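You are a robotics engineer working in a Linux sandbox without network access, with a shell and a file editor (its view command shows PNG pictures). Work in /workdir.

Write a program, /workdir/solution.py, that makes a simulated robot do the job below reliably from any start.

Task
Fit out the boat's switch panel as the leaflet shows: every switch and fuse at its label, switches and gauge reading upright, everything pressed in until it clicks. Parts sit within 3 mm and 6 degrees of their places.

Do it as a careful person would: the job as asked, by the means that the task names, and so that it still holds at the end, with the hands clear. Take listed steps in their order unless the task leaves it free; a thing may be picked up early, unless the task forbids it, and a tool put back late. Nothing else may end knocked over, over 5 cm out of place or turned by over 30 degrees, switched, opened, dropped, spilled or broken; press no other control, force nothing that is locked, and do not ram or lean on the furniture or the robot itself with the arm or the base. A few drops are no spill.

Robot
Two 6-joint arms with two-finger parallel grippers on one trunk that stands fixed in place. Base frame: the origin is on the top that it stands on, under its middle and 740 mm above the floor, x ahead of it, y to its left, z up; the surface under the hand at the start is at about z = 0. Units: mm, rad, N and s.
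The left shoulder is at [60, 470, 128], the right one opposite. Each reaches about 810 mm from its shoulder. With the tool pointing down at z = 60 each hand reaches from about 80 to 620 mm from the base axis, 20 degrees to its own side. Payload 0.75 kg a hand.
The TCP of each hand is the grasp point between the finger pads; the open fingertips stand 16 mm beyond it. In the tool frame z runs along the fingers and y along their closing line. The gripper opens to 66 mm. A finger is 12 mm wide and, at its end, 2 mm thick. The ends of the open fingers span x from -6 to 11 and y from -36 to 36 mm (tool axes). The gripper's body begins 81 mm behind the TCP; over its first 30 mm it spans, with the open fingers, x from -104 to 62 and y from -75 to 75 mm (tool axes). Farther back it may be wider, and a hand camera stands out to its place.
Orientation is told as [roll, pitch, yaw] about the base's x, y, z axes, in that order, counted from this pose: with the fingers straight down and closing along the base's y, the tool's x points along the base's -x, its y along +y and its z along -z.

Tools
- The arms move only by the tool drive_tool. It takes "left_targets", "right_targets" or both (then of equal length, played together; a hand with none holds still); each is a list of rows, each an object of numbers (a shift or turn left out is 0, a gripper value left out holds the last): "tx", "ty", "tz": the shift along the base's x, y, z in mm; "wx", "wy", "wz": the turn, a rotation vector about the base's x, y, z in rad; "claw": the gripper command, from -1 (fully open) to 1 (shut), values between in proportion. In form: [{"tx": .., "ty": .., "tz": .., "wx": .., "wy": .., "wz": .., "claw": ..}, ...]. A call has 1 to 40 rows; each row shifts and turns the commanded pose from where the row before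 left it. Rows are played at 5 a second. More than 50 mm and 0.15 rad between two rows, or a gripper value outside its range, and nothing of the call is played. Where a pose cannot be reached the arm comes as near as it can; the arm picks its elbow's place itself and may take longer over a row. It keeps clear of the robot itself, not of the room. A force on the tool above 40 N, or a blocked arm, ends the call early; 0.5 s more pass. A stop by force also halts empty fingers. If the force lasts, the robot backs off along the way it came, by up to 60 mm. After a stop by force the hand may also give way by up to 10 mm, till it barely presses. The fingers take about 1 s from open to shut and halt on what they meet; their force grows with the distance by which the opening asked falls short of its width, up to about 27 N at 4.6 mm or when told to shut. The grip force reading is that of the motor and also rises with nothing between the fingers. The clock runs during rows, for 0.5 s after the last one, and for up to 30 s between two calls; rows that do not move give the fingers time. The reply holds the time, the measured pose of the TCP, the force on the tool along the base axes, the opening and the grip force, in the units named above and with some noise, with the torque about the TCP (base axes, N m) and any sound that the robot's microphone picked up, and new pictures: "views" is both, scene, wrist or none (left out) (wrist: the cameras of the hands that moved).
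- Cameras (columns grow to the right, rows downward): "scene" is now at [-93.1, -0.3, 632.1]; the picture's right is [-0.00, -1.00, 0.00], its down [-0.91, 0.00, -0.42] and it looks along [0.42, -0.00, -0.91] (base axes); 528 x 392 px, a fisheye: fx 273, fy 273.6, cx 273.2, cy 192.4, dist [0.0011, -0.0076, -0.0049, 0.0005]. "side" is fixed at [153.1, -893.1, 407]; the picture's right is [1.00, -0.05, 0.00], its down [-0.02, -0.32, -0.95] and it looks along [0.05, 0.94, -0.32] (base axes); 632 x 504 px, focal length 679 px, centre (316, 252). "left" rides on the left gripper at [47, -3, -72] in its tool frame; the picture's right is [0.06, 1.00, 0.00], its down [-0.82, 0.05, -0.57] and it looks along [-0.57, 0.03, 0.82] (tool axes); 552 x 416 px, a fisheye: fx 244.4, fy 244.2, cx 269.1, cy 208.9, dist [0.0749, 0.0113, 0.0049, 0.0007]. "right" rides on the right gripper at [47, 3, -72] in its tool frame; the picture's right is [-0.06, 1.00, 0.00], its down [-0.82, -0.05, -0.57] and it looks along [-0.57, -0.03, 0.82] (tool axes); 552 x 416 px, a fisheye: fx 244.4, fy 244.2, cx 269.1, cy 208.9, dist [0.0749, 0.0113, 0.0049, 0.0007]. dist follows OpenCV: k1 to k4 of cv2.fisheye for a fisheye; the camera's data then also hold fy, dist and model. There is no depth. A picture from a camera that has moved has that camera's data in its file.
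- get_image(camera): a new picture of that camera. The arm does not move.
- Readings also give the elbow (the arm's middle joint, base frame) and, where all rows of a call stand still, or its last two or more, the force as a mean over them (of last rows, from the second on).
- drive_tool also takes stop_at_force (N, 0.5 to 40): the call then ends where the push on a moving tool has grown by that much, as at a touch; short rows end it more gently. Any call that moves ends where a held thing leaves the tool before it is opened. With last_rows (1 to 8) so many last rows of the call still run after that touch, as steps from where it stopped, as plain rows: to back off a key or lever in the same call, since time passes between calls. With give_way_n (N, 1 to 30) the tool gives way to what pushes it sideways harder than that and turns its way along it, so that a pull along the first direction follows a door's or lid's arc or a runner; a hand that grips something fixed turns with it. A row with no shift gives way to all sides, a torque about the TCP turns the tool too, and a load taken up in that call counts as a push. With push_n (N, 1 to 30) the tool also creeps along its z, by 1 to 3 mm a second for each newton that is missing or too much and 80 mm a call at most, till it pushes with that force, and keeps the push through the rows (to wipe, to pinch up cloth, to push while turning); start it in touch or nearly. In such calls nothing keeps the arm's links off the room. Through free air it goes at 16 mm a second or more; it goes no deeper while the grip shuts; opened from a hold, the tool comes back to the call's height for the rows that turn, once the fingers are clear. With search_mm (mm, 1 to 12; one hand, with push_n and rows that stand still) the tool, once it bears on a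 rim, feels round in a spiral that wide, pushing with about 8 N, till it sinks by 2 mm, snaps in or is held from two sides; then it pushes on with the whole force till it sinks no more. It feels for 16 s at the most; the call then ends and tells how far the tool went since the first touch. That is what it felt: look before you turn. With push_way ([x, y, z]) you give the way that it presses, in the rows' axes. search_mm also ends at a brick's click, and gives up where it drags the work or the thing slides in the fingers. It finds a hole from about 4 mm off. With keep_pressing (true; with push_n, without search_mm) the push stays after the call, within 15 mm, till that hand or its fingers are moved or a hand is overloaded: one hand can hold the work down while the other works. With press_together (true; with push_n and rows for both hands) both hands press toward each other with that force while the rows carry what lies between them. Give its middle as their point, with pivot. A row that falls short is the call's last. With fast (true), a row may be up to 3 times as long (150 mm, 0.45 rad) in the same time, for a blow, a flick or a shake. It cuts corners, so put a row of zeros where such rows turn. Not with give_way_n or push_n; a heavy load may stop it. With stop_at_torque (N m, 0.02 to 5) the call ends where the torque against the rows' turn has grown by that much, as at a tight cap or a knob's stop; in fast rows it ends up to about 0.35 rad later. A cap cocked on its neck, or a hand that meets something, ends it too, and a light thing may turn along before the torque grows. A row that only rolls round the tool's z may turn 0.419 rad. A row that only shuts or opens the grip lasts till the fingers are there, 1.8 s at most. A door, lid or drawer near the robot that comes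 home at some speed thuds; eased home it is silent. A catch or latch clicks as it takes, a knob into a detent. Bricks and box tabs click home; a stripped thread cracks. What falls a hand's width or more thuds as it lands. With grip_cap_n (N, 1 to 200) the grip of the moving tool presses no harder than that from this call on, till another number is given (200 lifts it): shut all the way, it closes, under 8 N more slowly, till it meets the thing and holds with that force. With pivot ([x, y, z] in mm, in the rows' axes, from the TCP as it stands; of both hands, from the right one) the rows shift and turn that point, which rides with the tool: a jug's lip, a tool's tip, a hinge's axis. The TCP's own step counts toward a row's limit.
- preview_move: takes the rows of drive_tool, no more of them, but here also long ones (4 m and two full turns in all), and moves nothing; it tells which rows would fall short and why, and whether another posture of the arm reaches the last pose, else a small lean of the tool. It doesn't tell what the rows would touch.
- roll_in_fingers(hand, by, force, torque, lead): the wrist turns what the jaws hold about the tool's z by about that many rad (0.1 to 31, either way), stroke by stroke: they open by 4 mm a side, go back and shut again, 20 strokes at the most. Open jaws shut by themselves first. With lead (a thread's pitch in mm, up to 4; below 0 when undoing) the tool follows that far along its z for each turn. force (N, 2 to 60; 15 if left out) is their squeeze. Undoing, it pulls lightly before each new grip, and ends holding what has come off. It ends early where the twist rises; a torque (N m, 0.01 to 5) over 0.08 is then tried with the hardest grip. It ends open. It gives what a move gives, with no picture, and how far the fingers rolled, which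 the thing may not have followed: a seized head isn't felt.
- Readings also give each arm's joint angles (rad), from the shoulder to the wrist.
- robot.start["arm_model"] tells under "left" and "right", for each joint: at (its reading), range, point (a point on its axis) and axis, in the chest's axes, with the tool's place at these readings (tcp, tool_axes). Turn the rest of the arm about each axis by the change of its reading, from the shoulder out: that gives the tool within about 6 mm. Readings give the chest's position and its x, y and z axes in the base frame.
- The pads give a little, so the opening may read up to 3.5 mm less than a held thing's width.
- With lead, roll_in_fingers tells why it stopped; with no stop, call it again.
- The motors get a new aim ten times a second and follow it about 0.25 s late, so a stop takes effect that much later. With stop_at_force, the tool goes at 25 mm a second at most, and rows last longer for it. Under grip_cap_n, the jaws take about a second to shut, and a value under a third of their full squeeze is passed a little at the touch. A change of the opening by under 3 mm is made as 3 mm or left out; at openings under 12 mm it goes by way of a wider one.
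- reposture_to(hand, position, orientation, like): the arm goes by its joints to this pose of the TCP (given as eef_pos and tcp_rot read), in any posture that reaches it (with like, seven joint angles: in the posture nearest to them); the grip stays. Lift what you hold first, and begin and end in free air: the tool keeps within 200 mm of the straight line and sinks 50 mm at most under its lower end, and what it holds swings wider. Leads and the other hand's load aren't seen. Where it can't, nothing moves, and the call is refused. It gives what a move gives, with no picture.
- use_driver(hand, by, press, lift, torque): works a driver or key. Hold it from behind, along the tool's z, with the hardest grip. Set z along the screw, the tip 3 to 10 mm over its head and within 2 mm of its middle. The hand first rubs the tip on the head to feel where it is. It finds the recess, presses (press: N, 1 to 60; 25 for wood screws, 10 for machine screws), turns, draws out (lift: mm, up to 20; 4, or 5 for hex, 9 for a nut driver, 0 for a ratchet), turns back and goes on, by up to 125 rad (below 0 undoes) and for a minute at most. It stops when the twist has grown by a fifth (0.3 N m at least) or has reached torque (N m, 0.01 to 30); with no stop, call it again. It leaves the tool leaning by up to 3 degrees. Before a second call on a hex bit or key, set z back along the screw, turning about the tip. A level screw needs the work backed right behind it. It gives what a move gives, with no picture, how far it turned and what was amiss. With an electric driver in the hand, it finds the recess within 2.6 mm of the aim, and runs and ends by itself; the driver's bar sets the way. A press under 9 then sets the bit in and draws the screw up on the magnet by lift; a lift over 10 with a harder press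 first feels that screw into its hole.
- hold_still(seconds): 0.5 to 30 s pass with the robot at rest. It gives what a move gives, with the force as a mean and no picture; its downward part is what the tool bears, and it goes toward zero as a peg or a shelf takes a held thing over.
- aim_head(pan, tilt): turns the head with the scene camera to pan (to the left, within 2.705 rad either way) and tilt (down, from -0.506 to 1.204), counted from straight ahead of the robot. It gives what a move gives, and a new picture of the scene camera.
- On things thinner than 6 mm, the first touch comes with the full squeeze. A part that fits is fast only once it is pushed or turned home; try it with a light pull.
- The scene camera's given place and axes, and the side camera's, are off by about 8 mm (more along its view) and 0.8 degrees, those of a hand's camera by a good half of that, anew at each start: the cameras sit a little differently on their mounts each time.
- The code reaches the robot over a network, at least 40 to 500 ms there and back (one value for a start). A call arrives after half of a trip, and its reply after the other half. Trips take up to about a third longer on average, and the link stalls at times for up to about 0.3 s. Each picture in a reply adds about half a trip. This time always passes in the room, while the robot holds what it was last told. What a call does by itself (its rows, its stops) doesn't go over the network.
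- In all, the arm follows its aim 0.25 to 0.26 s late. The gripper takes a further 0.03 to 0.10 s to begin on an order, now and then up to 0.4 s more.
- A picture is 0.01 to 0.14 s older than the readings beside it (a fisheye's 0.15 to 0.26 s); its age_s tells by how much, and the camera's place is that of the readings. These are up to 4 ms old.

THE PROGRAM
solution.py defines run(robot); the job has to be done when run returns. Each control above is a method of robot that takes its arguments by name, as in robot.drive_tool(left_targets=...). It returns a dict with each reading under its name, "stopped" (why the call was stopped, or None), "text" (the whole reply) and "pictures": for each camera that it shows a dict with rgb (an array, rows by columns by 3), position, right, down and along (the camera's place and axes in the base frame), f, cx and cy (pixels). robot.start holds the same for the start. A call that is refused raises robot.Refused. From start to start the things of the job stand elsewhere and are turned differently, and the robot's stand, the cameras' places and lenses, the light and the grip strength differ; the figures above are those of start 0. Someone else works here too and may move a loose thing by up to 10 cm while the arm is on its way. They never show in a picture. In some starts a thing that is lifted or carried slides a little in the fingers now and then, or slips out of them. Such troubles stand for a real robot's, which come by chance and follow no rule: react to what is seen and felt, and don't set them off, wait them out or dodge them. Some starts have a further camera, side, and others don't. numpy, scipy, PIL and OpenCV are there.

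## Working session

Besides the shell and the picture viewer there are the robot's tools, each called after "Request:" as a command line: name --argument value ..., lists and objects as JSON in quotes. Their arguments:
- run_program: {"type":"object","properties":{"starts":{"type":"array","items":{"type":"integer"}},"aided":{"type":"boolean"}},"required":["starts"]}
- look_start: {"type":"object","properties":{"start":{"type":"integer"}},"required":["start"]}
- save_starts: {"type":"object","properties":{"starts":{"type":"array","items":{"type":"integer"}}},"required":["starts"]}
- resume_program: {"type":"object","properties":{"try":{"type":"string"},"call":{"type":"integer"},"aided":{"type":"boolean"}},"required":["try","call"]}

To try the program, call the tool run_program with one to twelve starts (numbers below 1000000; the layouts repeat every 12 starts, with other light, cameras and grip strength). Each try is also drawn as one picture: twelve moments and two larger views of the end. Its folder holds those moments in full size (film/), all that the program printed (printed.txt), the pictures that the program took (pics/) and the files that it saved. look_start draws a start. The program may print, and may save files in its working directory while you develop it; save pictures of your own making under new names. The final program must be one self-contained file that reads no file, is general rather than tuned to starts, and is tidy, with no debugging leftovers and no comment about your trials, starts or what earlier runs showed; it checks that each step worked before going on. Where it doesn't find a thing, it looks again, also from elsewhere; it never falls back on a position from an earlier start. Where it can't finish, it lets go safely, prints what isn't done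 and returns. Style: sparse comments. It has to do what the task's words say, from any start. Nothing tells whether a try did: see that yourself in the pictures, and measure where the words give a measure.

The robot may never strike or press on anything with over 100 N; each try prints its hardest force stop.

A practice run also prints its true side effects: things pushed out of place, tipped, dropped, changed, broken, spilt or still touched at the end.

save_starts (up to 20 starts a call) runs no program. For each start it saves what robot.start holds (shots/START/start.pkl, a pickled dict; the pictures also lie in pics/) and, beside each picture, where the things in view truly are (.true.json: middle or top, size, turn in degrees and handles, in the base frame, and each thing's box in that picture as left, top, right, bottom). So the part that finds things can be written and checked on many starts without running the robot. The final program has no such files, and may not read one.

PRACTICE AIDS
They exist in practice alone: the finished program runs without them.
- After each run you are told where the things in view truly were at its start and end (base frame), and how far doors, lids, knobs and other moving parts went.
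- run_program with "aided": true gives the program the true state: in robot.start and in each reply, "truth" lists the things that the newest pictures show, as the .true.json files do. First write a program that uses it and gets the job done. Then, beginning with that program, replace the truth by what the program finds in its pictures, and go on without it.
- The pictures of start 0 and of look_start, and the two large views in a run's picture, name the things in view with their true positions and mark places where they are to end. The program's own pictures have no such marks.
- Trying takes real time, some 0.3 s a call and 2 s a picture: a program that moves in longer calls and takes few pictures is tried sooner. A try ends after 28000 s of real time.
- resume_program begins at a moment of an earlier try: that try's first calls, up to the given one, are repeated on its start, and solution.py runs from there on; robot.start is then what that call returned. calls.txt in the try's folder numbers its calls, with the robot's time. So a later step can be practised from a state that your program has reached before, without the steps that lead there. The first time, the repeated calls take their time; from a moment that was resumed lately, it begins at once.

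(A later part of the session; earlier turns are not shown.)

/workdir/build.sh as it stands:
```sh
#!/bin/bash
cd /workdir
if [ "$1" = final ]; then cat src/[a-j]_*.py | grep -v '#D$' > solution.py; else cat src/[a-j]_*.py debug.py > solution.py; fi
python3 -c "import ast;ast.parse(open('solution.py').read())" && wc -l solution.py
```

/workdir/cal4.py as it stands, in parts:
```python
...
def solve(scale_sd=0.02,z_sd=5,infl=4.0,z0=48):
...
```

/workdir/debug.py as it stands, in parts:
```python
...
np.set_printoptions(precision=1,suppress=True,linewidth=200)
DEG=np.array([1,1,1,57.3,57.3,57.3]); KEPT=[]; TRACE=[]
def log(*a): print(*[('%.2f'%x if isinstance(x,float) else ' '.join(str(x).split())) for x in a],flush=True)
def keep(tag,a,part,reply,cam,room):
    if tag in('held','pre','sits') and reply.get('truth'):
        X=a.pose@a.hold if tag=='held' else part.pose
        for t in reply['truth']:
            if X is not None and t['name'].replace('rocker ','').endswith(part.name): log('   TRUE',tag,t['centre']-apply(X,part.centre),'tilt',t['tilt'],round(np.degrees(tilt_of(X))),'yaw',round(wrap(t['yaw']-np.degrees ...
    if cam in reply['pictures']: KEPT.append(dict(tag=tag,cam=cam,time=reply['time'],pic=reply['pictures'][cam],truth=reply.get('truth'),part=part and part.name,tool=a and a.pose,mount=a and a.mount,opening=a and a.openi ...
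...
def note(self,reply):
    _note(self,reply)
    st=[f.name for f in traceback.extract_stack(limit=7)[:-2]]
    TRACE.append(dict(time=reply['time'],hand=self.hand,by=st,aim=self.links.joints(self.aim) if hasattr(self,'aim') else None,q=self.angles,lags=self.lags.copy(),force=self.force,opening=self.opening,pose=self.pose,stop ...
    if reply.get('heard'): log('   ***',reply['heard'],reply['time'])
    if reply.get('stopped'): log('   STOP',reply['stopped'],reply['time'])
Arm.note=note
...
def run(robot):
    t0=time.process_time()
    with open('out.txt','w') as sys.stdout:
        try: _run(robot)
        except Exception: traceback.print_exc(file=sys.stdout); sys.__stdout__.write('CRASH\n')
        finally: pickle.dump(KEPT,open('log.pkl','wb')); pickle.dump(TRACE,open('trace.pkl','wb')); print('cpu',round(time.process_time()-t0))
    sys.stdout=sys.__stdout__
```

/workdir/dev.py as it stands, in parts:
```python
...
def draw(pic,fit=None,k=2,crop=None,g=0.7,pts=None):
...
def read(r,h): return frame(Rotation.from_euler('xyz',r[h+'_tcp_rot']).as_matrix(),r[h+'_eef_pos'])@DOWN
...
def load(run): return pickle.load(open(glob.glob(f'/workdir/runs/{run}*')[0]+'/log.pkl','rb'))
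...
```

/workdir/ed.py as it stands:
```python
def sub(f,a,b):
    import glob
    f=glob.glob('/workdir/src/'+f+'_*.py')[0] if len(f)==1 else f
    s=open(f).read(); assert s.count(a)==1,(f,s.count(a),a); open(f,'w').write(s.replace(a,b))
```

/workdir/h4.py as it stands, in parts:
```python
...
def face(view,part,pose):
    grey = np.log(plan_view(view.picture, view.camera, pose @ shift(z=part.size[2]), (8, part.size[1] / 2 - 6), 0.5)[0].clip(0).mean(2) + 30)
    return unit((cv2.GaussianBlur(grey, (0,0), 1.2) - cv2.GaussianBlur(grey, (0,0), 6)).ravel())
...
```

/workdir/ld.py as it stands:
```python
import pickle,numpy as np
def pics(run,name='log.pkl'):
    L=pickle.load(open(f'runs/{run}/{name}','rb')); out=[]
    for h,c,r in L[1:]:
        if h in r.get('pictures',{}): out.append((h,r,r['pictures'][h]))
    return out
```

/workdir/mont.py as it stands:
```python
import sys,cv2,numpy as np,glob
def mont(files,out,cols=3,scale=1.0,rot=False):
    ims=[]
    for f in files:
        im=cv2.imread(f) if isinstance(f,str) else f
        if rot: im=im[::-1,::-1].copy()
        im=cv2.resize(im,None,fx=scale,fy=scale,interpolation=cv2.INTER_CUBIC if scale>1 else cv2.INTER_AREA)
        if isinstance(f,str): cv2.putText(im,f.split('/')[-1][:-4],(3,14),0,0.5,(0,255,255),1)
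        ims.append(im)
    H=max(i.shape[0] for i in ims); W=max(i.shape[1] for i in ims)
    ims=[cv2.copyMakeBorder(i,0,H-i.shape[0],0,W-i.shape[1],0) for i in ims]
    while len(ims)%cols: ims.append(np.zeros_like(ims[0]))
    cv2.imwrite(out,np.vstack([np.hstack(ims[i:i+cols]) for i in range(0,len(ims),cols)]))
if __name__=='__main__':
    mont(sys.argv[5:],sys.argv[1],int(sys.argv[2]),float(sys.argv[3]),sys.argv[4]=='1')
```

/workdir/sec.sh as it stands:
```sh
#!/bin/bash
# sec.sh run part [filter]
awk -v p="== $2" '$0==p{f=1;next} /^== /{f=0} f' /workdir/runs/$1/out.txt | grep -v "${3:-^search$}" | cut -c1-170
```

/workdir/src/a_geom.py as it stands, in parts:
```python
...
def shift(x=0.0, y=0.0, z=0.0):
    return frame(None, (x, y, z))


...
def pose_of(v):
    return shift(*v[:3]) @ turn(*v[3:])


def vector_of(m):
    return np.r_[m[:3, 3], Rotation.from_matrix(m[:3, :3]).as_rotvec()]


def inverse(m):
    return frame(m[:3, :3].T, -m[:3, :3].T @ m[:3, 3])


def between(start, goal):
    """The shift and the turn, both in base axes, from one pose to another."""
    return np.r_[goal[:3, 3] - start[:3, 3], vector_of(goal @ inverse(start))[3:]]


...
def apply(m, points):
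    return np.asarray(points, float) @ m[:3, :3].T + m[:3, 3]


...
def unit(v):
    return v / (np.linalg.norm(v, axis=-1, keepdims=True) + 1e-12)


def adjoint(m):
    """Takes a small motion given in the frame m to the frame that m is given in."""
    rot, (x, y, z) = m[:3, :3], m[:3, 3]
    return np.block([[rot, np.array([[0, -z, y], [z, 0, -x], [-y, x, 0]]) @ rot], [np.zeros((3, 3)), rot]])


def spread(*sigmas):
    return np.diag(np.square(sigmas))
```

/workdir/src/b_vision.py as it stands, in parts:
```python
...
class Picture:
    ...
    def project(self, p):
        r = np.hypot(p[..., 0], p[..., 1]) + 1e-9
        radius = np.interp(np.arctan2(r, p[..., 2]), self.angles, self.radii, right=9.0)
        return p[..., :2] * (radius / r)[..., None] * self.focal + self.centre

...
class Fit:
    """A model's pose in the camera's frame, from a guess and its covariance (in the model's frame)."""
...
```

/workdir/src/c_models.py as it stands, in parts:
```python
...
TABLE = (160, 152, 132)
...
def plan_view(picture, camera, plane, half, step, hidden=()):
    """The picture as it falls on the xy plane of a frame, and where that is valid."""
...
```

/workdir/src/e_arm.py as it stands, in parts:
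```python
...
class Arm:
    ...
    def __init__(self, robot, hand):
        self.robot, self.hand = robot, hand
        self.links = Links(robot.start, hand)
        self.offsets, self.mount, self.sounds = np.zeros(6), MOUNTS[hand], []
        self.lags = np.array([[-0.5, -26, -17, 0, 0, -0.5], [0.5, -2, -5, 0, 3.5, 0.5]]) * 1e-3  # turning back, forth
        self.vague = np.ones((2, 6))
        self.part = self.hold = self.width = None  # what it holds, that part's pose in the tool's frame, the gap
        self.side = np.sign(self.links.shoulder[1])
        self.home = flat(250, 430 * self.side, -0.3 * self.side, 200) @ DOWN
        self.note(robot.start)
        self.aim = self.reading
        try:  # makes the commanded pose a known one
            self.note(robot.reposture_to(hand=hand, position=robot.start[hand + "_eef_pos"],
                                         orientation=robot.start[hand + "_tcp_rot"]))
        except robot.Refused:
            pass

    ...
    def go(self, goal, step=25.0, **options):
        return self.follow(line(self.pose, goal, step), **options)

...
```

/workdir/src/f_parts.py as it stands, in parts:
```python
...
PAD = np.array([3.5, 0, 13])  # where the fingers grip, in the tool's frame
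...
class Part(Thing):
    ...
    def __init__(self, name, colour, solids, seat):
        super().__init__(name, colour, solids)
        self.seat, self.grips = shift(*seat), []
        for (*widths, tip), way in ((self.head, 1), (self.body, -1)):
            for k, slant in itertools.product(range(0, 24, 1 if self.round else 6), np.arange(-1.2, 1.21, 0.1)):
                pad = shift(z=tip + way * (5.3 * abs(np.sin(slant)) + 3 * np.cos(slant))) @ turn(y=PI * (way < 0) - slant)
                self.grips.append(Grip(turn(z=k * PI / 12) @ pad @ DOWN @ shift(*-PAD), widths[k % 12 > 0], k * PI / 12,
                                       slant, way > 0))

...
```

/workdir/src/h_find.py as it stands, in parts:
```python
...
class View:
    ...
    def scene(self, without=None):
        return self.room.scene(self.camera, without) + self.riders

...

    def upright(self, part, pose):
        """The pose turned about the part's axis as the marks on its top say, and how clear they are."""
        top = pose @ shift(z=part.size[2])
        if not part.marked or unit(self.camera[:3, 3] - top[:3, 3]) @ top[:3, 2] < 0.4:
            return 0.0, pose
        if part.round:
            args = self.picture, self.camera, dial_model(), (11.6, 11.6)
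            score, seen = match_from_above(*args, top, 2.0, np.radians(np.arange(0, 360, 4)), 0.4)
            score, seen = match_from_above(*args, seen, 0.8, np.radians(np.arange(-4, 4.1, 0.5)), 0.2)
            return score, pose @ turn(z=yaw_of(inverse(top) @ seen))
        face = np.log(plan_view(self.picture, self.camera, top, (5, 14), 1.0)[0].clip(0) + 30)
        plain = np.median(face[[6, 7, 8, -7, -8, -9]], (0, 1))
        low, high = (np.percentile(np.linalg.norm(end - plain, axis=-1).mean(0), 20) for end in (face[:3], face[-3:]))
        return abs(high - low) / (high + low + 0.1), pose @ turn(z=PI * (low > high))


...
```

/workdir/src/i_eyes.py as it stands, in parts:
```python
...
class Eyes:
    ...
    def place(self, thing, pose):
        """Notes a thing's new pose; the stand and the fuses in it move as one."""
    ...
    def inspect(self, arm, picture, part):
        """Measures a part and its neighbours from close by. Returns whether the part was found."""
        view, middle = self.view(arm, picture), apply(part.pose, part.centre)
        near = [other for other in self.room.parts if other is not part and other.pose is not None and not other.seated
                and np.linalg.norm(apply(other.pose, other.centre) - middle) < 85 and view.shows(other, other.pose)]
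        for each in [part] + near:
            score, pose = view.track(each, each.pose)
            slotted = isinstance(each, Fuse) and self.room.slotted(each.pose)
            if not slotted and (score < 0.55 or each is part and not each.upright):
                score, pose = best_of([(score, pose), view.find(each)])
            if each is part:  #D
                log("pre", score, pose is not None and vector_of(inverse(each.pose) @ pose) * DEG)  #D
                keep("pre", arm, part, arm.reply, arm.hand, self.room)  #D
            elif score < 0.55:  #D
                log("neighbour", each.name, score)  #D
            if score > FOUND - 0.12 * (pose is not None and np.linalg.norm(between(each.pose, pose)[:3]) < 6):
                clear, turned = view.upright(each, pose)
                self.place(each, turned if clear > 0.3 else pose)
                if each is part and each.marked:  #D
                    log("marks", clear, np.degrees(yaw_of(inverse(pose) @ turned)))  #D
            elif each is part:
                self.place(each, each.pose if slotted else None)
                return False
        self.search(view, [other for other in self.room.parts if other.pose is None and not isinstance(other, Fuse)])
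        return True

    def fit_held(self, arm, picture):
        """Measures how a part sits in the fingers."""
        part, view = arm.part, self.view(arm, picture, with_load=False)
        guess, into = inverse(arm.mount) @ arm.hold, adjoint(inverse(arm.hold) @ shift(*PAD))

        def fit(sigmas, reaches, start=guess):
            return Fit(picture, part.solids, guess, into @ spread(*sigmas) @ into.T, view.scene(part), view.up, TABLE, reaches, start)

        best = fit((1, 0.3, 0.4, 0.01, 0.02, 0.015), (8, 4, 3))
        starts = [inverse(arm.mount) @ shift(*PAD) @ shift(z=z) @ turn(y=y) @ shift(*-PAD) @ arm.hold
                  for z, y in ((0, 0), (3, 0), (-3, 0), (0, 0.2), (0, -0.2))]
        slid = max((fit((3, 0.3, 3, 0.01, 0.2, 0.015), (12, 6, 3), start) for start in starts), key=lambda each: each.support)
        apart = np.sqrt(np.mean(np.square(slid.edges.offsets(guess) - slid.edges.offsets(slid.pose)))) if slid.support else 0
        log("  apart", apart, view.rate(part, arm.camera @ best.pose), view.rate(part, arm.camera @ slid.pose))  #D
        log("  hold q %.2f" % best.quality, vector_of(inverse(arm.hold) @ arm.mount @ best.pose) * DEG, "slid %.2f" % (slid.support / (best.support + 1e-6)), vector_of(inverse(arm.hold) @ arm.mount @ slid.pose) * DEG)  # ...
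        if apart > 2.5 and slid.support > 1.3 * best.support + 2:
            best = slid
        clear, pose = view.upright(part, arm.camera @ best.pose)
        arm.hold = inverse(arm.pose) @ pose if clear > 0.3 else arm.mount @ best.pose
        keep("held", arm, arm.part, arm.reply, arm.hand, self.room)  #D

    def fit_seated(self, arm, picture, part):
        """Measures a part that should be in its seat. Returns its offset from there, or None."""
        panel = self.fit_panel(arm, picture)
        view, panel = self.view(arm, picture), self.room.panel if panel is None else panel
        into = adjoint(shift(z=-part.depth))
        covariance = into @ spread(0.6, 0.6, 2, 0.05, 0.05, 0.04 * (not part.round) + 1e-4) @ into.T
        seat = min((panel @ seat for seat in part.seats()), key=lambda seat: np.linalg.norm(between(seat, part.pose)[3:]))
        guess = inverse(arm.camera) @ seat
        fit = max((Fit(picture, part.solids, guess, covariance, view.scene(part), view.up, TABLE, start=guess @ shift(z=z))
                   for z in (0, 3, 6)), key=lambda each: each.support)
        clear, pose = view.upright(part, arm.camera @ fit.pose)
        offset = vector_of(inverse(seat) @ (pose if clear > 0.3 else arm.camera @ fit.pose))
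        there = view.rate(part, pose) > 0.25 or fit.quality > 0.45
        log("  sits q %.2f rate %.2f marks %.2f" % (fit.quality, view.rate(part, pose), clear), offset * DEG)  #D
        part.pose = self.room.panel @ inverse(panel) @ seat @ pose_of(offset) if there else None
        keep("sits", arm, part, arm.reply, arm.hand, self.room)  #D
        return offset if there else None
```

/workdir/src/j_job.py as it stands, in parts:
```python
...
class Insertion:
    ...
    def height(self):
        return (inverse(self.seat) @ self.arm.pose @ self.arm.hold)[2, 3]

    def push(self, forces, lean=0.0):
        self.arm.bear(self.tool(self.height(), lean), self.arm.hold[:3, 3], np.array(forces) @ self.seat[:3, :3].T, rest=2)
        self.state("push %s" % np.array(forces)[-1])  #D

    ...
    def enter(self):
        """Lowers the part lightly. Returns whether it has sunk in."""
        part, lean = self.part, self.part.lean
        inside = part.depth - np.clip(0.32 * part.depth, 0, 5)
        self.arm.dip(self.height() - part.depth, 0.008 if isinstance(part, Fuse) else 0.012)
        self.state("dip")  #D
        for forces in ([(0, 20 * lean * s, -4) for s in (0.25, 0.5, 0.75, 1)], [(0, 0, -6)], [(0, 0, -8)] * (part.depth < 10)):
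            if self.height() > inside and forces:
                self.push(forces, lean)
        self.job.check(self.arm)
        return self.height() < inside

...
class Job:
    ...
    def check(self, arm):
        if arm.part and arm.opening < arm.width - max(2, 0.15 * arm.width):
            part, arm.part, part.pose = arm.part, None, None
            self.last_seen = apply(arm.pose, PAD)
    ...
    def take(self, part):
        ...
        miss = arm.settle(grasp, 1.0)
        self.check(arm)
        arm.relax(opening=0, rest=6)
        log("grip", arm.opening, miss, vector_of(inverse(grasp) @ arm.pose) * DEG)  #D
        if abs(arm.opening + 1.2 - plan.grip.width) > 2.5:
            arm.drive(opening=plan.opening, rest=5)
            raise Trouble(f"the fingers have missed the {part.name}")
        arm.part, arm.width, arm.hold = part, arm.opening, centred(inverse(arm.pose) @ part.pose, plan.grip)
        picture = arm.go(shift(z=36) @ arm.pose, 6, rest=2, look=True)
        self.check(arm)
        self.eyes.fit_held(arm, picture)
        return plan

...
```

```bash
cd /workdir && export OMP_NUM_THREADS=1 && python3 - <<'E'
from ed import sub
import re
s=open('src/i_eyes.py').read()
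a=s.index('    def fit_held'); b=s.index('    def fit_seated')
s=s[:a]+'''    def fit_held(self, arm, picture):
        """Measures how a part sits in the fingers: as it was taken, slid down, or shifted in some other way."""
        part, view, hold = arm.part, self.view(arm, picture, with_load=False), arm.settled
        guess, into = inverse(arm.mount) @ hold, adjoint(inverse(hold) @ shift(*PAD))
        down = np.r_[-arm.pose[2, 0], 0, -arm.pose[2, 2], 0, 0, 0]

        def fit(covariance, reaches, start=np.zeros(6)):
            start = inverse(arm.mount) @ shift(*PAD) @ pose_of(start) @ shift(*-PAD) @ hold
            return Fit(picture, part.solids, guess, into @ covariance @ into.T, view.scene(part), view.up, TABLE, reaches, start)

        def merit(each):
            return np.log(each.support + 2) + 1.5 * view.likeness(part, arm.camera @ each.pose)

        def moved(each):
            return np.linalg.solve(into, vector_of(inverse(guess) @ each.pose))

        def show(tag, each):  #D
            log("  hold", tag, "q %.2f like %.2f merit %.2f" % (each.quality, view.likeness(part, arm.camera @ each.pose), merit(each)), moved(each) * DEG)  #D
#D
        best = firm = fit(spread(1, 0.3, 0.4, 0.01, 0.02, 0.015), (8, 4, 3))
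        sliding = spread(0.4, 0.3, 0.3, 0.01, 0.02, 0.015) + 16 * np.outer(down, down)
        slid = max((fit(sliding, (6, 4, 3), depth * down) for depth in (0, 2.5, 5, 7.5)), key=merit)
        show("firm", firm)  #D
        if moved(slid) @ down > 1.4 and merit(slid) > merit(firm) - 0.1:
            best = slid
            show("SLID", slid)  #D
        if best.quality < 0.5 or part.face is not None and view.likeness(part, arm.camera @ best.pose) < 0.75:
            starts = itertools.product((0, 5, -5), [0], (0, 5), [0], (0, 0.25, -0.25, 0.5, -0.5), [0])
            loose = max((fit(spread(3, 0.5, 3, 0.02, 0.2, 0.03), (12, 6, 3), start) for start in starts), key=merit)
            show("loose", loose)  #D
            if merit(loose) > merit(best) + 0.35:
                best = loose
                log("  hold LOOSE")  #D
        clear, pose = view.upright(part, arm.camera @ best.pose)
        arm.hold = inverse(arm.pose) @ pose if clear > 0.3 else arm.mount @ best.pose
        keep("held", arm, arm.part, arm.reply, arm.hand, self.room)  #D
        if best is not firm or np.abs(between(hold, arm.hold)[3:]).max() > 1:
            arm.settled = arm.hold

'''+s[b:]
open('src/i_eyes.py','w').write(s)
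sub('i','''                self.place(each, turned if clear > 0.3 else pose)
''','''                self.place(each, turned if clear > 0.3 else pose)
                each.face = view.face(each, each.pose) if clear > 0.3 else None
''')
sub('h','''    def upright(self, part, pose):''','''    def face(self, part, pose):
        """The marks on a part's top, seen from above, as a unit vector."""
        top = plan_view(self.picture, self.camera, pose @ shift(z=part.size[2]), (8, part.size[1] / 2 - 6), 0.5)[0]
        grey = np.log(top.clip(0).mean(2) + 30)
        return unit((cv2.GaussianBlur(grey, (0, 0), 1.2) - cv2.GaussianBlur(grey, (0, 0), 6)).ravel())

    def likeness(self, part, pose):
        return 0.0 if part.face is None else self.face(part, pose) @ part.face

    def upright(self, part, pose):''')
sub('f','''        self.seat, self.grips = shift(*seat), []
''','''        self.seat, self.grips, self.face = shift(*seat), [], None
''')
sub('e','''        self.part = self.hold = self.width = None  # what it holds, that part's pose in the tool's frame, the gap
''','''        self.part = self.width = None  # what it holds, and the fingers' gap on it
        self.hold = self.settled = None  # that part's pose in the tool's frame: now, and as it came to rest there
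''')
sub('j','''        picture = arm.go(shift(z=36) @ arm.pose, 6, rest=2, look=True)
        self.check(arm)
        self.eyes.fit_held(arm, picture)
''','''        arm.settled = arm.hold
        picture = arm.go(shift(z=36) @ arm.pose, 6, rest=2, look=True)
        self.check(arm)
        self.eyes.fit_held(arm, picture)
        arm.settled = arm.hold
''')
# fuse entry
sub('j','''        for forces in ([(0, 20 * lean * s, -4) for s in (0.25, 0.5, 0.75, 1)], [(0, 0, -6)], [(0, 0, -8)] * (part.depth < 10)):
            if self.height() > inside and forces:
                self.push(forces, lean)
''','''        pushes = [[(0, 20 * lean * s, -4) for s in (0.25, 0.5, 0.75, 1)], [(0, 0, -6)]] + [[(0, 0, -8)]] * (part.depth < 10)
        if isinstance(part, Fuse):
            pushes += [[(3, 0, -9), (3, 0, -9), (-3, 0, -9), (-3, 0, -10), (0, 0, -12)]]
        for forces in pushes:
            if self.height() > inside:
                self.push(forces, lean)
''')
sub('debug.py',"""t['centre']-apply(X,part.centre),'tilt'""","""(t['centre']-apply(X,part.centre))@(a.pose[:3,:3] if tag=='held' else np.eye(3)),'tilt'""")
sub('debug.py',"""    if reply.get('stopped'):""","""    odd=[l for l in reply.get('text','').split('\\n') if l and ':' not in l[:30]]
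    if odd and len(TRACE)>4: ODD[re.sub('[-0-9.]+','#',' '.join(odd))[:300]].append(round(reply['time']))
    if reply.get('stopped'):""")
sub('debug.py',"""TRACE=[]""","""TRACE=[]; import re,collections; ODD=collections.defaultdict(list)""")
sub('debug.py',"""print('cpu',""","""[print('ODD',len(v),v[:8],k) for k,v in ODD.items()]; print('cpu',""")
E
./build.sh
```

```text
1808 solution.py
```

Request:
run_program --starts '[14,22,19]' --aided true

```text
start 14: the program ran to its end; ended at 1146 s after 691 calls; force stops 0; side effects: none; picture: runs/029_start14/film.png
truly, at the start (base frame, mm): red rocker switch middle [162.0, 300.0, 18.0], turned -124.0 degrees; white rocker switch middle [90.0, 181.0, 18.0], turned -69.0 degrees; blue rocker switch middle [169.0, 203.0, 18.0], turned -62.0 degrees; green rocker switch middle [357.0, 109.0, 18.0], turned -88.0 degrees; yellow rocker switch middle [300.0, 186.0, 18.0], turned -94.0 degrees; orange fuse middle [347.0, -171.0, 17.0], turned -76.0 degrees; purple fuse middle [413.0, -155.0, 17.0], turned -76.0 degrees; red fuse middle [281.0, -188.0, 17.0], turned -76.0 degrees; yellow fuse middle [380.0, -163.0, 17.0], turned -76.0 degrees; blue fuse middle [314.0, -180.0, 17.0], turned -76.0 degrees; volt gauge middle [195.0, -316.0, 17.0], turned -107.0 degrees; power outlet middle [174.0, -234.0, 20.0], turned -122.0 degrees; rubber dust cap middle [437.0, -301.0, 12.0], turned -60.0 degrees; fuse stand middle [347.0, -172.0, 7.0], turned 14.0 degrees; switch panel leaflet middle [601.0, 56.0, 133.0], turned -93.0 degrees
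truly, at the end (base frame, mm): red rocker switch middle [275.0, 122.0, 46.0], turned -90.0 degrees; white rocker switch middle [275.0, 80.0, 46.0], turned -90.0 degrees; blue rocker switch middle [275.0, 38.0, 46.0], turned -90.0 degrees; green rocker switch middle [275.0, -4.0, 46.0], turned -90.0 degrees; yellow rocker switch middle [275.0, -46.0, 46.0], turned -90.0 degrees; orange fuse middle [348.0, -171.0, 17.0], turned -76.0 degrees; purple fuse middle [233.0, 80.0, 59.0], turned -90.0 degrees; red fuse middle [233.0, 38.0, 59.0], turned -90.0 degrees; yellow fuse middle [233.0, -4.0, 59.0], turned -90.0 degrees; blue fuse middle [233.0, -46.0, 59.0], turned -89.0 degrees; volt gauge middle [294.0, -98.0, 41.0], turned -90.0 degrees; power outlet middle [236.0, -98.0, 38.0], turned 179.0 degrees; rubber dust cap middle [236.0, -98.0, 61.0], turned 106.0 degrees; fuse stand middle [348.0, -171.0, 7.0], turned 14.0 degrees; motor rotor middle [285.0, -790.0, 50.0], turned -80.0 degrees; rotor holder middle [285.0, -820.0, 10.0], turned -90.0 degrees

start 22: the program ran to its end; ended at 1012 s after 579 calls; force stops 0; side effects: none; picture: runs/029_start22/film.png
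truly, at the start (base frame, mm): red rocker switch middle [69.0, 167.0, 18.0], turned -110.0 degrees; white rocker switch middle [175.0, 201.0, 18.0], turned -71.0 degrees; blue rocker switch middle [300.0, 231.0, 18.0], turned -90.0 degrees; green rocker switch middle [245.0, 152.0, 18.0], turned -60.0 degrees; yellow rocker switch middle [312.0, 129.0, 18.0], turned -121.0 degrees; orange fuse middle [143.0, -234.0, 17.0], turned -99.0 degrees; purple fuse middle [210.0, -244.0, 17.0], turned -99.0 degrees; red fuse middle [76.0, -223.0, 17.0], turned -99.0 degrees; yellow fuse middle [177.0, -239.0, 17.0], turned -99.0 degrees; blue fuse middle [109.0, -229.0, 17.0], turned -99.0 degrees; volt gauge middle [173.0, -336.0, 17.0], turned -75.0 degrees; power outlet middle [299.0, -260.0, 20.0], turned -114.0 degrees; rubber dust cap middle [312.0, -347.0, 12.0], turned -104.0 degrees; fuse stand middle [143.0, -234.0, 7.0], turned -9.0 degrees; switch panel leaflet middle [513.0, -105.0, 133.0], turned -79.0 degrees
truly, at the end (base frame, mm): red rocker switch middle [225.0, 72.0, 46.0], turned -90.0 degrees; white rocker switch middle [225.0, 30.0, 46.0], turned -90.0 degrees; blue rocker switch middle [225.0, -12.0, 46.0], turned -90.0 degrees; green rocker switch middle [225.0, -54.0, 46.0], turned -90.0 degrees; yellow rocker switch middle [225.0, -96.0, 46.0], turned -90.0 degrees; orange fuse middle [183.0, 72.0, 59.0], turned -90.0 degrees; purple fuse middle [183.0, 30.0, 59.0], turned -90.0 degrees; red fuse middle [183.0, -12.0, 59.0], turned -90.0 degrees; yellow fuse middle [183.0, -54.0, 59.0], turned -90.0 degrees; blue fuse middle [183.0, -96.0, 59.0], turned -90.0 degrees; volt gauge middle [244.0, -148.0, 41.0], turned -90.0 degrees; power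 outlet middle [186.0, -148.0, 38.0], turned 155.0 degrees; rubber dust cap middle [186.0, -148.0, 61.0], turned 18.0 degrees; fuse stand middle [145.0, -234.0, 7.0], turned -9.0 degrees; switch panel leaflet middle [513.0, -105.0, 133.0], turned -79.0 degrees; motor rotor middle [235.0, -840.0, 50.0], turned -80.0 degrees

start 19: the program ran to its end; ended at 1371 s after 762 calls; force stops 0; side effects: none; picture: runs/029_start19/film.png
truly, at the start (base frame, mm): red rocker switch middle [43.0, 233.0, 18.0], turned -108.0 degrees; white rocker switch middle [134.0, 162.0, 18.0], turned -94.0 degrees; blue rocker switch middle [320.0, 93.0, 18.0], turned -101.0 degrees; green rocker switch middle [319.0, 40.0, 18.0], turned -55.0 degrees; yellow rocker switch middle [261.0, 218.0, 18.0], turned -79.0 degrees; orange fuse middle [210.0, -258.0, 17.0], turned -85.0 degrees; purple fuse middle [278.0, -252.0, 17.0], turned -85.0 degrees; red fuse middle [142.0, -263.0, 17.0], turned -85.0 degrees; yellow fuse middle [244.0, -255.0, 17.0], turned -85.0 degrees; blue fuse middle [176.0, -260.0, 17.0], turned -85.0 degrees; volt gauge middle [54.0, -236.0, 17.0], turned -112.0 degrees; power outlet middle [209.0, -327.0, 20.0], turned -84.0 degrees; rubber dust cap middle [275.0, -387.0, 12.0], turned -98.0 degrees; switch panel leaflet middle [504.0, -170.0, 133.0], turned -103.0 degrees; fuse stand middle [210.0, -258.0, 7.0], turned 5.0 degrees
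truly, at the end (base frame, mm): red rocker switch middle [225.0, 72.0, 46.0], turned -90.0 degrees; white rocker switch middle [225.0, 30.0, 46.0], turned -90.0 degrees; blue rocker switch middle [225.0, -12.0, 46.0], turned -91.0 degrees; green rocker switch middle [225.0, -54.0, 46.0], turned -91.0 degrees; yellow rocker switch middle [225.0, -96.0, 46.0], turned -91.0 degrees; orange fuse middle [183.0, 72.0, 59.0], turned -91.0 degrees; purple fuse middle [183.0, 30.0, 59.0], turned -91.0 degrees; red fuse middle [144.0, -263.0, 17.0], turned -85.0 degrees; yellow fuse middle [183.0, -54.0, 59.0], turned -91.0 degrees; blue fuse middle [183.0, -96.0, 59.0], turned -91.0 degrees; volt gauge middle [244.0, -148.0, 41.0], turned -90.0 degrees; power outlet middle [186.0, -148.0, 38.0], turned 47.0 degrees; rubber dust cap middle [186.0, -148.0, 61.0], turned 95.0 degrees; fuse stand middle [211.0, -257.0, 7.0], turned 5.0 degrees; switch panel leaflet middle [504.0, -170.0, 133.0], turned -103.0 degrees; motor rotor middle [235.0, -840.0, 50.0], turned -80.0 degrees
```

```bash
cd /workdir && python3 tr.py 029; for r in 029_start14 029_start22 029_start19; do echo "#### $r"; grep "^==\|  hold\|TRUE held\|ODD" runs/$r/out.txt | cut -c1-200; done
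```

```text
029_start14 ['Not fitted: orange fuse.']
    orange fuse[hov 0] {'it is not where it was.': 10} FAIL
029_start19 ['Not fitted: red fuse.']
    green switch[hov 1 press 2] 
    yellow switch[hov 2] {'it cannot be pressed.': 1}
    red fuse[hov 0] {'there is no grip for it.': 10} FAIL
029_start22 ['The panel is fitted out.']
#### 029_start14
== red switch
TRUE held [-1.6 1.9 0.6] tilt 1 1 yaw -1
TRUE held [-3.3 -0.5 -0.1] tilt 0 1 yaw -1
== white switch
TRUE held [-1.5 -0.1 -0.3] tilt 1 1 yaw 0
TRUE held [-2.6 -1. 0.1] tilt 1 0 yaw -1
== blue switch
TRUE held [-1.5 -0.9 -0.4] tilt 0 1 yaw -1
TRUE held [-2.6 -1.8 -0.4] tilt 1 1 yaw -1
== green switch
TRUE held [-1.8 4. 0.5] tilt 0 0 yaw -1
TRUE held [-1.9 3.6 0.5] tilt 1 0 yaw 0
== yellow switch
TRUE held [ 4.4 -0.1 1.1] tilt 1 1 yaw -1
TRUE held [4. 1.4 1.5] tilt 0 0 yaw -1
== orange fuse
== purple fuse
TRUE held [-2.1 -5.1 -4.9] tilt 0 1 yaw -1
TRUE held [-2.2 -0.8 -2.9] tilt 1 0 yaw -1
== red fuse
TRUE held [-2.3 -6.2 -0.8] tilt 1 1 yaw -1
TRUE held [-3.5 -2.5 -0.1] tilt 0 1 yaw -1
== yellow fuse
TRUE held [ 3.4 6.3 -1.1] tilt 0 0 yaw -1
TRUE held [3. 1.7 0.2] tilt 0 0 yaw -1
== blue fuse
TRUE held [-2.1 -6.7 -0.5] tilt 1 1 yaw -1
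TRUE held [-2.7 -3.6 0.5] tilt 0 0 yaw 0
== gauge
TRUE held [ 0.3 -8.8 -0.6] tilt 2 2 yaw -1
TRUE held [-0.1 -5.7 -0.6] tilt 6 6 yaw 0
== outlet
TRUE held [ 6.8 -3.3 0.7] tilt 0 1 yaw 58
TRUE held [ 0.8 -5.5 -0.5] tilt 6 6 yaw 58
== dust cap
TRUE held [ 2.5 -8.4 -2.9] tilt 0 1 yaw -60
TRUE held [ 0.5 5. -2. ] tilt 5 5 yaw -60
ODD 212 [6, 21, 28, 36, 44, 50, 55, 106] left joints allow a turn about the tool's z of: [#, #]
ODD 314 [10, 60, 66, 73, 80, 86, 92, 479] right joints allow a turn about the tool's z of: [#, #]
#### 029_start22
== red switch
TRUE held [ 0.1 -1.5 0.4] tilt 0 0 yaw 0
TRUE held [ 1.4 -1.1 -0.2] tilt 0 0 yaw -1
== white switch
TRUE held [ 1.8 -1.7 0.3] tilt 0 1 yaw 0
TRUE held [ 1.7 -1.6 -0.2] tilt 1 0 yaw 0
== blue switch
TRUE held [ 0.7 -2.4 0.5] tilt 1 1 yaw 0
TRUE held [ 1.3 -1.1 0.2] tilt 1 1 yaw 0
== green switch
TRUE held [ 2.5 -1.7 0.1] tilt 1 1 yaw -1
TRUE held [ 1. -1.9 0.3] tilt 1 0 yaw -1
== yellow switch
TRUE held [-0.4 -2.8 0.7] tilt 1 1 yaw 0
TRUE held [ 1.3 -2.1 0.4] tilt 1 1 yaw 0
== orange fuse
TRUE held [ 0.1 1.7 -0.1] tilt 0 1 yaw 0
TRUE held [-0.3 3.1 -0.6] tilt 0 0 yaw 0
== purple fuse
TRUE held [-0.4 2.8 -0.3] tilt 0 0 yaw -1
TRUE held [-0.6 2.4 -0.4] tilt 1 1 yaw 0
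== red fuse
TRUE held [1.3 2.7 0.6] tilt 1 1 yaw 0
TRUE held [-0. 3. -0.8] tilt 0 0 yaw 0
== yellow fuse
TRUE held [ 1. 2.4 -1. ] tilt 1 1 yaw 0
TRUE held [ 0.3 2.2 -1.5] tilt 0 0 yaw 0
== blue fuse
TRUE held [-0. 2.2 -0.1] tilt 1 1 yaw 0
TRUE held [-0.6 3.2 -1. ] tilt 1 0 yaw 0
== gauge
TRUE held [-0.4 3. 0.1] tilt 1 1 yaw 0
TRUE held [ 1.1 2.7 -1.2] tilt 6 6 yaw 0
== outlet
TRUE held [ 2.9 -0.8 -0.8] tilt 0 0 yaw 65
TRUE held [-0.8 -2.6 -0.3] tilt 5 6 yaw 66
== dust cap
TRUE held [ 0.6 2.7 -1.8] tilt 1 0 yaw 76
TRUE held [-2.8 -0.8 -0.1] tilt 6 6 yaw 78
ODD 194 [5, 20, 27, 36, 44, 50, 56, 112] left joints allow a turn about the tool's z of: [#, #]
ODD 262 [8, 61, 68, 75, 84, 90, 96, 487] right joints allow a turn about the tool's z of: [#, #]
#### 029_start19
== red switch
TRUE held [-2.6 -4.9 -0.5] tilt 0 1 yaw 1
TRUE held [ 1. -3.3 0.1] tilt 0 1 yaw 1
== white switch
TRUE held [ 0.2 -5. -0.2] tilt 0 1 yaw 1
TRUE held [ 1.7 -3.1 -0.5] tilt 0 1 yaw 1
== blue switch
TRUE held [-2.1 3.2 -1.3] tilt 1 0 yaw 1
TRUE held [-0.6 2.7 -1.4] tilt 0 1 yaw 1
== green switch
TRUE held [ 4.5 -1.2 2.3] tilt 1 1 yaw 1
TRUE held [ 1. -1.8 0.8] tilt 0 1 yaw 1
== yellow switch
TRUE held [-1.4 3.9 -1.2] tilt 1 1 yaw 1
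TRUE held [-1.7 -0. 0.5] tilt 1 0 yaw 1
TRUE held [0.8 0.3 0.9] tilt 0 0 yaw 1
TRUE held [1.5 1. 0.6] tilt 0 0 yaw 1
== orange fuse
TRUE held [-0.2 -5.2 -0.4] tilt 1 1 yaw 1
TRUE held [0.8 2.8 1.2] tilt 0 0 yaw 0
== purple fuse
TRUE held [-2. -6.1 -0.6] tilt 0 1 yaw 1
TRUE held [0.9 1.3 0.8] tilt 0 0 yaw 1
== red fuse
== yellow fuse
TRUE held [-0.3 -5. 0.1] tilt 1 1 yaw 2
TRUE held [ 0.7 -0.6 0.9] tilt 1 1 yaw 1
== blue fuse
TRUE held [ 1. -5. -0.4] tilt 2 1 yaw 1
TRUE held [ 1. -1.9 0.2] tilt 0 1 yaw 1
== gauge
TRUE held [ 5.5 -4.1 -0. ] tilt 1 1 yaw 0
TRUE held [ 0.7 -2.9 -0.4] tilt 5 6 yaw 1
== outlet
TRUE held [-7. 2. -0.6] tilt 0 1 yaw -85
TRUE held [ 1.9 -2.7 -0.7] tilt 6 6 yaw -84
== dust cap
TRUE held [ 2.2 8.6 -2.9] tilt 1 1 yaw 82
TRUE held [ 1.3 -3.1 -1.4] tilt 6 6 yaw 82
ODD 171 [6, 22, 31, 40, 49, 56, 64, 122] left joints allow a turn about the tool's z of: [#, #]
ODD 339 [9, 68, 77, 85, 94, 101, 107, 377] right joints allow a turn about the tool's z of: [#, #]
```

```bash
cd /workdir && sed -i "s/if l and ':' not in l\[:30\]/if l and ':' not in l[:30] and 'joints allow' not in l/" debug.py; for r in 029_start14 029_start22 029_start19; do echo "#### $r"; grep "^==\|^hold\|TRUE held" runs/$r/out.txt | awk '/^==/{n=$0} /SLID|loose/{print n; print p; print; getline; print} {p=$0}' | cut -c1-200; done; ./sec.sh 029_start19 "green switch" "^panel"; ./sec.sh 029_start19 "yellow switch" "^panel"
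```

```text
#### 029_start14
== blue switch
hold firm q 0.78 like 0.73 merit 5.36 [-0.3 0. 0.2 0.1 0.3 -0.3]
hold loose q 0.80 like 0.71 merit 5.29 [-0.4 0.1 0.4 0.2 1. -0.3]
TRUE held [-2.6 -1.8 -0.4] tilt 1 1 yaw -1
== purple fuse
hold firm q 0.58 like 0.00 merit 2.85 [ 0.1 0.2 0. -0.1 -0.5 0.1]
hold SLID q 0.85 like 0.00 merit 3.03 [-1.1 0.3 3.5 -0. -0.5 0.3]
TRUE held [-2.1 -5.1 -4.9] tilt 0 1 yaw -1
== dust cap
hold firm q 0.64 like 0.00 merit 3.60 [-0.2 -0.2 0.4 0. 1. -0. ]
hold SLID q 0.85 like 0.00 merit 3.80 [-0.7 0. 2.2 -0.1 -0.6 -0. ]
TRUE held [ 2.5 -8.4 -2.9] tilt 0 1 yaw -60
#### 029_start22
== green switch
hold firm q 0.74 like 0.75 merit 5.02 [-0.1 0. 0. 0. 0.2 -0.1]
hold loose q 0.80 like 0.73 merit 5.06 [-0.5 0. 0.5 0.3 0.9 -0.2]
TRUE held [ 1. -1.9 0.3] tilt 1 0 yaw -1
== yellow switch
hold firm q 0.72 like 0.60 merit 5.13 [-0.8 0. 0.3 0.2 0.6 0.2]
hold loose q 0.72 like 0.69 merit 5.28 [-0.9 0.1 0.7 0.4 0.9 0.3]
TRUE held [-0.4 -2.8 0.7] tilt 1 1 yaw 0
== dust cap
hold firm q 0.82 like 0.00 merit 3.86 [ 1. 0.1 0.6 0.1 -0. -0. ]
hold SLID q 0.90 like 0.00 merit 3.92 [0.4 0.1 2.5 0. 0.1 0. ]
TRUE held [-2.8 -0.8 -0.1] tilt 6 6 yaw 78
#### 029_start19
== yellow switch
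hold firm q 0.59 like 0.75 merit 5.29 [-0.5 0.3 0.6 -0.2 0.2 0. ]
hold SLID q 0.71 like 0.88 merit 5.56 [-0.9 -0.1 2.1 -0.1 0. -0.1]
TRUE held [0.8 0.3 0.9] tilt 0 0 yaw 1
== outlet
hold firm q 0.44 like 0.00 merit 3.47 [-0.2 0. 0.2 -0. 0.3 0. ]
hold loose q 0.54 like 0.00 merit 3.67 [-0.5 0.1 0.3 -1.5 3.7 -0.2]
TRUE held [ 1.9 -2.7 -0.7] tilt 6 6 yaw -84
== dust cap
hold firm q 0.62 like 0.00 merit 3.57 [-0.1 0.2 0.4 -0.1 0.8 -0. ]
hold SLID q 0.87 like 0.00 merit 3.77 [-0.5 -0. 2.2 -0. -1. -0.1]
TRUE held [ 2.2 8.6 -2.9] tilt 1 1 yaw 82
plan right 0 -0.40 53 True
pre 0.83 [ 2.4 0.7 0.6 -0. -0. -0. ]
TRUE pre [-2.3 2.5 0.2] tilt 0 0 yaw 1
marks 0.5639484 0.00
search
search
plan right 0 -0.40 53 True
pre 0.83 [-0.1 -0.3 0.4 -0. 0. 0. ]
TRUE pre [-4.2 4.1 -0.4] tilt 0 0 yaw 1
marks 0.52891606 0.00
search
search
grip 37.80 2.55 [-0.7 2. -1.1 -0.4 0.3 -0.3]
hold firm q 0.86 like 0.97 merit 5.72 [ 0.3 -0.2 0.4 0.1 0.5 0.4]
TRUE held [ 4.5 -1.2 2.3] tilt 1 1 yaw 1
hold firm q 0.89 like 0.98 merit 5.58 [-0. -0.1 0.2 0.1 0.1 -0.1]
TRUE held [ 1. -1.8 0.8] tilt 0 1 yaw 1
 hover [-1.1 -1. 25.6 2.6 -0.5 2.7] -2
 dip [-1. 0.1 20.2 2.2 -1. 2.1] 7
 push [ 0. 0. -4.] [-0.3 -0.5 18. 0.2 -0.5 0.3] 5
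 push [ 0 0 -6] [ 0.5 -0.5 14.2 0.1 -0.7 0.1] 5
 deep [-0.3 0. 2.4 0.3 -0.3 0.1] 5
 push [ 0 0 -6] [-0. 0.1 1.4 0.4 -0.3 0.5] 10
 push [ 0 0 -10] [-0. -0.1 1.3 0.3 -0.3 0.2] 12
 push [ 0 0 -14] [-0. -0.3 1.3 0.3 -0.4 0.2] 17
 push [ 0 0 -18] [ 0.3 -0.8 1.1 0.6 -0.6 0.3] 17
 push [ 0 0 -22] [ 1.2 -0.9 0.5 0.8 -0.9 0.6] 20
sits q 1.00 rate 0.85 marks 0.47 [-0. 0.1 2.3 -0.1 -0.1 -0.1]
TRUE sits [-1.3 0.8 -1. ] tilt 0 0 yaw 1
seated False False
press 8 [ 0.4 0.3 -1.5 0.1 0.2 -0.2] 16
*** snap 496.80
press 14 [ 0. 0.2 -2.4 0.2 0.4 -0.5] 21
sits q 0.81 rate 0.82 marks 0.80 [ 0.1 -0. 1. 0. 0.2 -0.9]
TRUE sits [-0.5 1. -0.7] tilt 0 0 yaw 1
seated True True
plan left 0 -0.80 53 False
pre 0.82 [ 0.7 2. 0.8 0.1 -0.1 0. ]
TRUE pre [-6.2 1.7 0.3] tilt 0 0 yaw 1
marks 0.8353157 180.00
search
search
plan left 180 -0.40 53 True
pre 0.89 [ 0.6 -0. 0. -0.1 0.1 0. ]
TRUE pre [-4.1 1.5 -0.6] tilt 0 0 yaw 1
marks 0.80094236 0.00
search
search
grip 37.80 1.19 [ 1. 0.1 -0.9 0.2 0.5 0.3]
hold firm q 0.98 like 0.95 merit 6.10 [-0.2 0.1 0.9 -0. -1. -0.1]
TRUE held [-1.4 3.9 -1.2] tilt 1 1 yaw 1
hold firm q 0.92 like 0.89 merit 5.78 [ 0. -0.1 -0.3 0.1 -0.2 -0.1]
TRUE held [-1.7 -0. 0.5] tilt 1 0 yaw 1
 hover [ 0.4 -0.7 25.5 0.3 -0.1 1. ] -2
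 dip [ 0.3 -0. 17.1 0.5 -0.7 0.9] 3
 push [ 0. 0. -4.] [ 0.7 0.3 11.6 0.1 -0.5 0.1] 5
 deep [-0.4 0.2 2.6 0.3 0.2 0.1] 6
 push [ 0 0 -6] [ 0.3 -0.3 2.3 -0.4 -0.1 -0.2] 12
 push [ 0 0 -10] [ 0.3 -0.8 2.3 -1.1 -0.4 -0.1] 13
 push [ 0 0 -14] [ 0.4 -1. 2.2 -1.5 -0.5 -0.3] 17
*** snap 664.90
 push [ 0 0 -18] [ 0.6 -1.2 0.4 -2.1 -0.7 -0.5] 18
sits q 1.00 rate 0.88 marks 0.78 [ 0.1 0.1 3.4 -0.1 0.2 -0.1]
TRUE sits [ 0.4 1.3 -3.1] tilt 0 0 yaw 1
seated False True
Trying again: the yellow switch cannot be pressed.
overview 0.79
stand 0.50
search
search
plan right 0 0.00 53 True
pre 0.70 [-0.8 -0.5 -0.1 -0. 0. -0.2]
TRUE pre [ 0.4 1.3 -3.1] tilt 0 0 yaw 1
marks 0.8602835 0.00
search
search
plan right 0 0.00 53 True
pre 0.63 [-0.5 -0. -0.6 0. 0. 0.2]
TRUE pre [ 0.8 0.4 -3. ] tilt 0 0 yaw 1
marks 0.7175837 0.00
search
search
grip 37.80 1.08 [-0.3 0.3 0.4 0. -0.1 0.2]
*** pop 727.40
hold firm q 0.59 like 0.75 merit 5.29 [-0.5 0.3 0.6 -0.2 0.2 0. ]
hold SLID q 0.71 like 0.88 merit 5.56 [-0.9 -0.1 2.1 -0.1 0. -0.1]
TRUE held [0.8 0.3 0.9] tilt 0 0 yaw 1
hold firm q 0.77 like 0.86 merit 5.63 [-0.3 0. 0.4 0.1 0.4 -0.2]
TRUE held [1.5 1. 0.6] tilt 0 0 yaw 1
 hover [-1.5 1.1 29.8 0.1 0.4 -1.3] -2
 dip [-0.2 -0.4 16.1 -0.7 -1.3 -1. ] 1
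 deep [-0.2 -0.1 2.1 -0.1 -0.2 -0.1] 4
 push [ 0 0 -6] [-0.4 -0.4 1.4 -0.3 -0.1 -0.2] 11
 push [ 0 0 -10] [-0.3 -0.8 1.4 -0.5 -0.1 -0.4] 14
 push [ 0 0 -14] [-0.3 -0.8 1.3 -0.5 0.1 -0.5] 19
*** snap 767.80
 push [ 0 0 -18] [-0.3 -0.9 0.3 -0.7 0. -0.5] 22
sits q 0.73 rate 0.66 marks 0.82 [-0.2 0.1 1.9 -0.2 -0.6 -0.4]
TRUE sits [ 0.8 0.7 -1.6] tilt 0 1 yaw 1
seated True True
```

```bash
cd /workdir && export OMP_NUM_THREADS=1 && cat > g8.py <<'E'
from dev import *
out=[]
for a in sys.argv[1:]:
    run,name,idx=a.split(':'); K=[k for k in load(run) if k['tag']=='held' and (k['part'] or '').startswith(name)]
    for i in map(int,idx.split(',')):
        k=K[i]; pic=Picture(k['pic']); c=pic.project(apply(inverse(k['mount']),(3,0,18)))
        out.append(draw(pic,None,2.5,(*c,80),0.6)); cv2.putText(out[-1],'%s %d'%(run[-2:],i),(3,14),0,0.5,(0,255,255),1)
mont(out,'v/a.png',4)
E
python3 g8.py 027_start22:white:0,1 027_start14:white:0,1 027_start16:yellow\ s:0,1 027_start16:blue\ s:3,4 029_start14:purple:0,1 029_start14:dust:0,1
```

```text
(no output)
```

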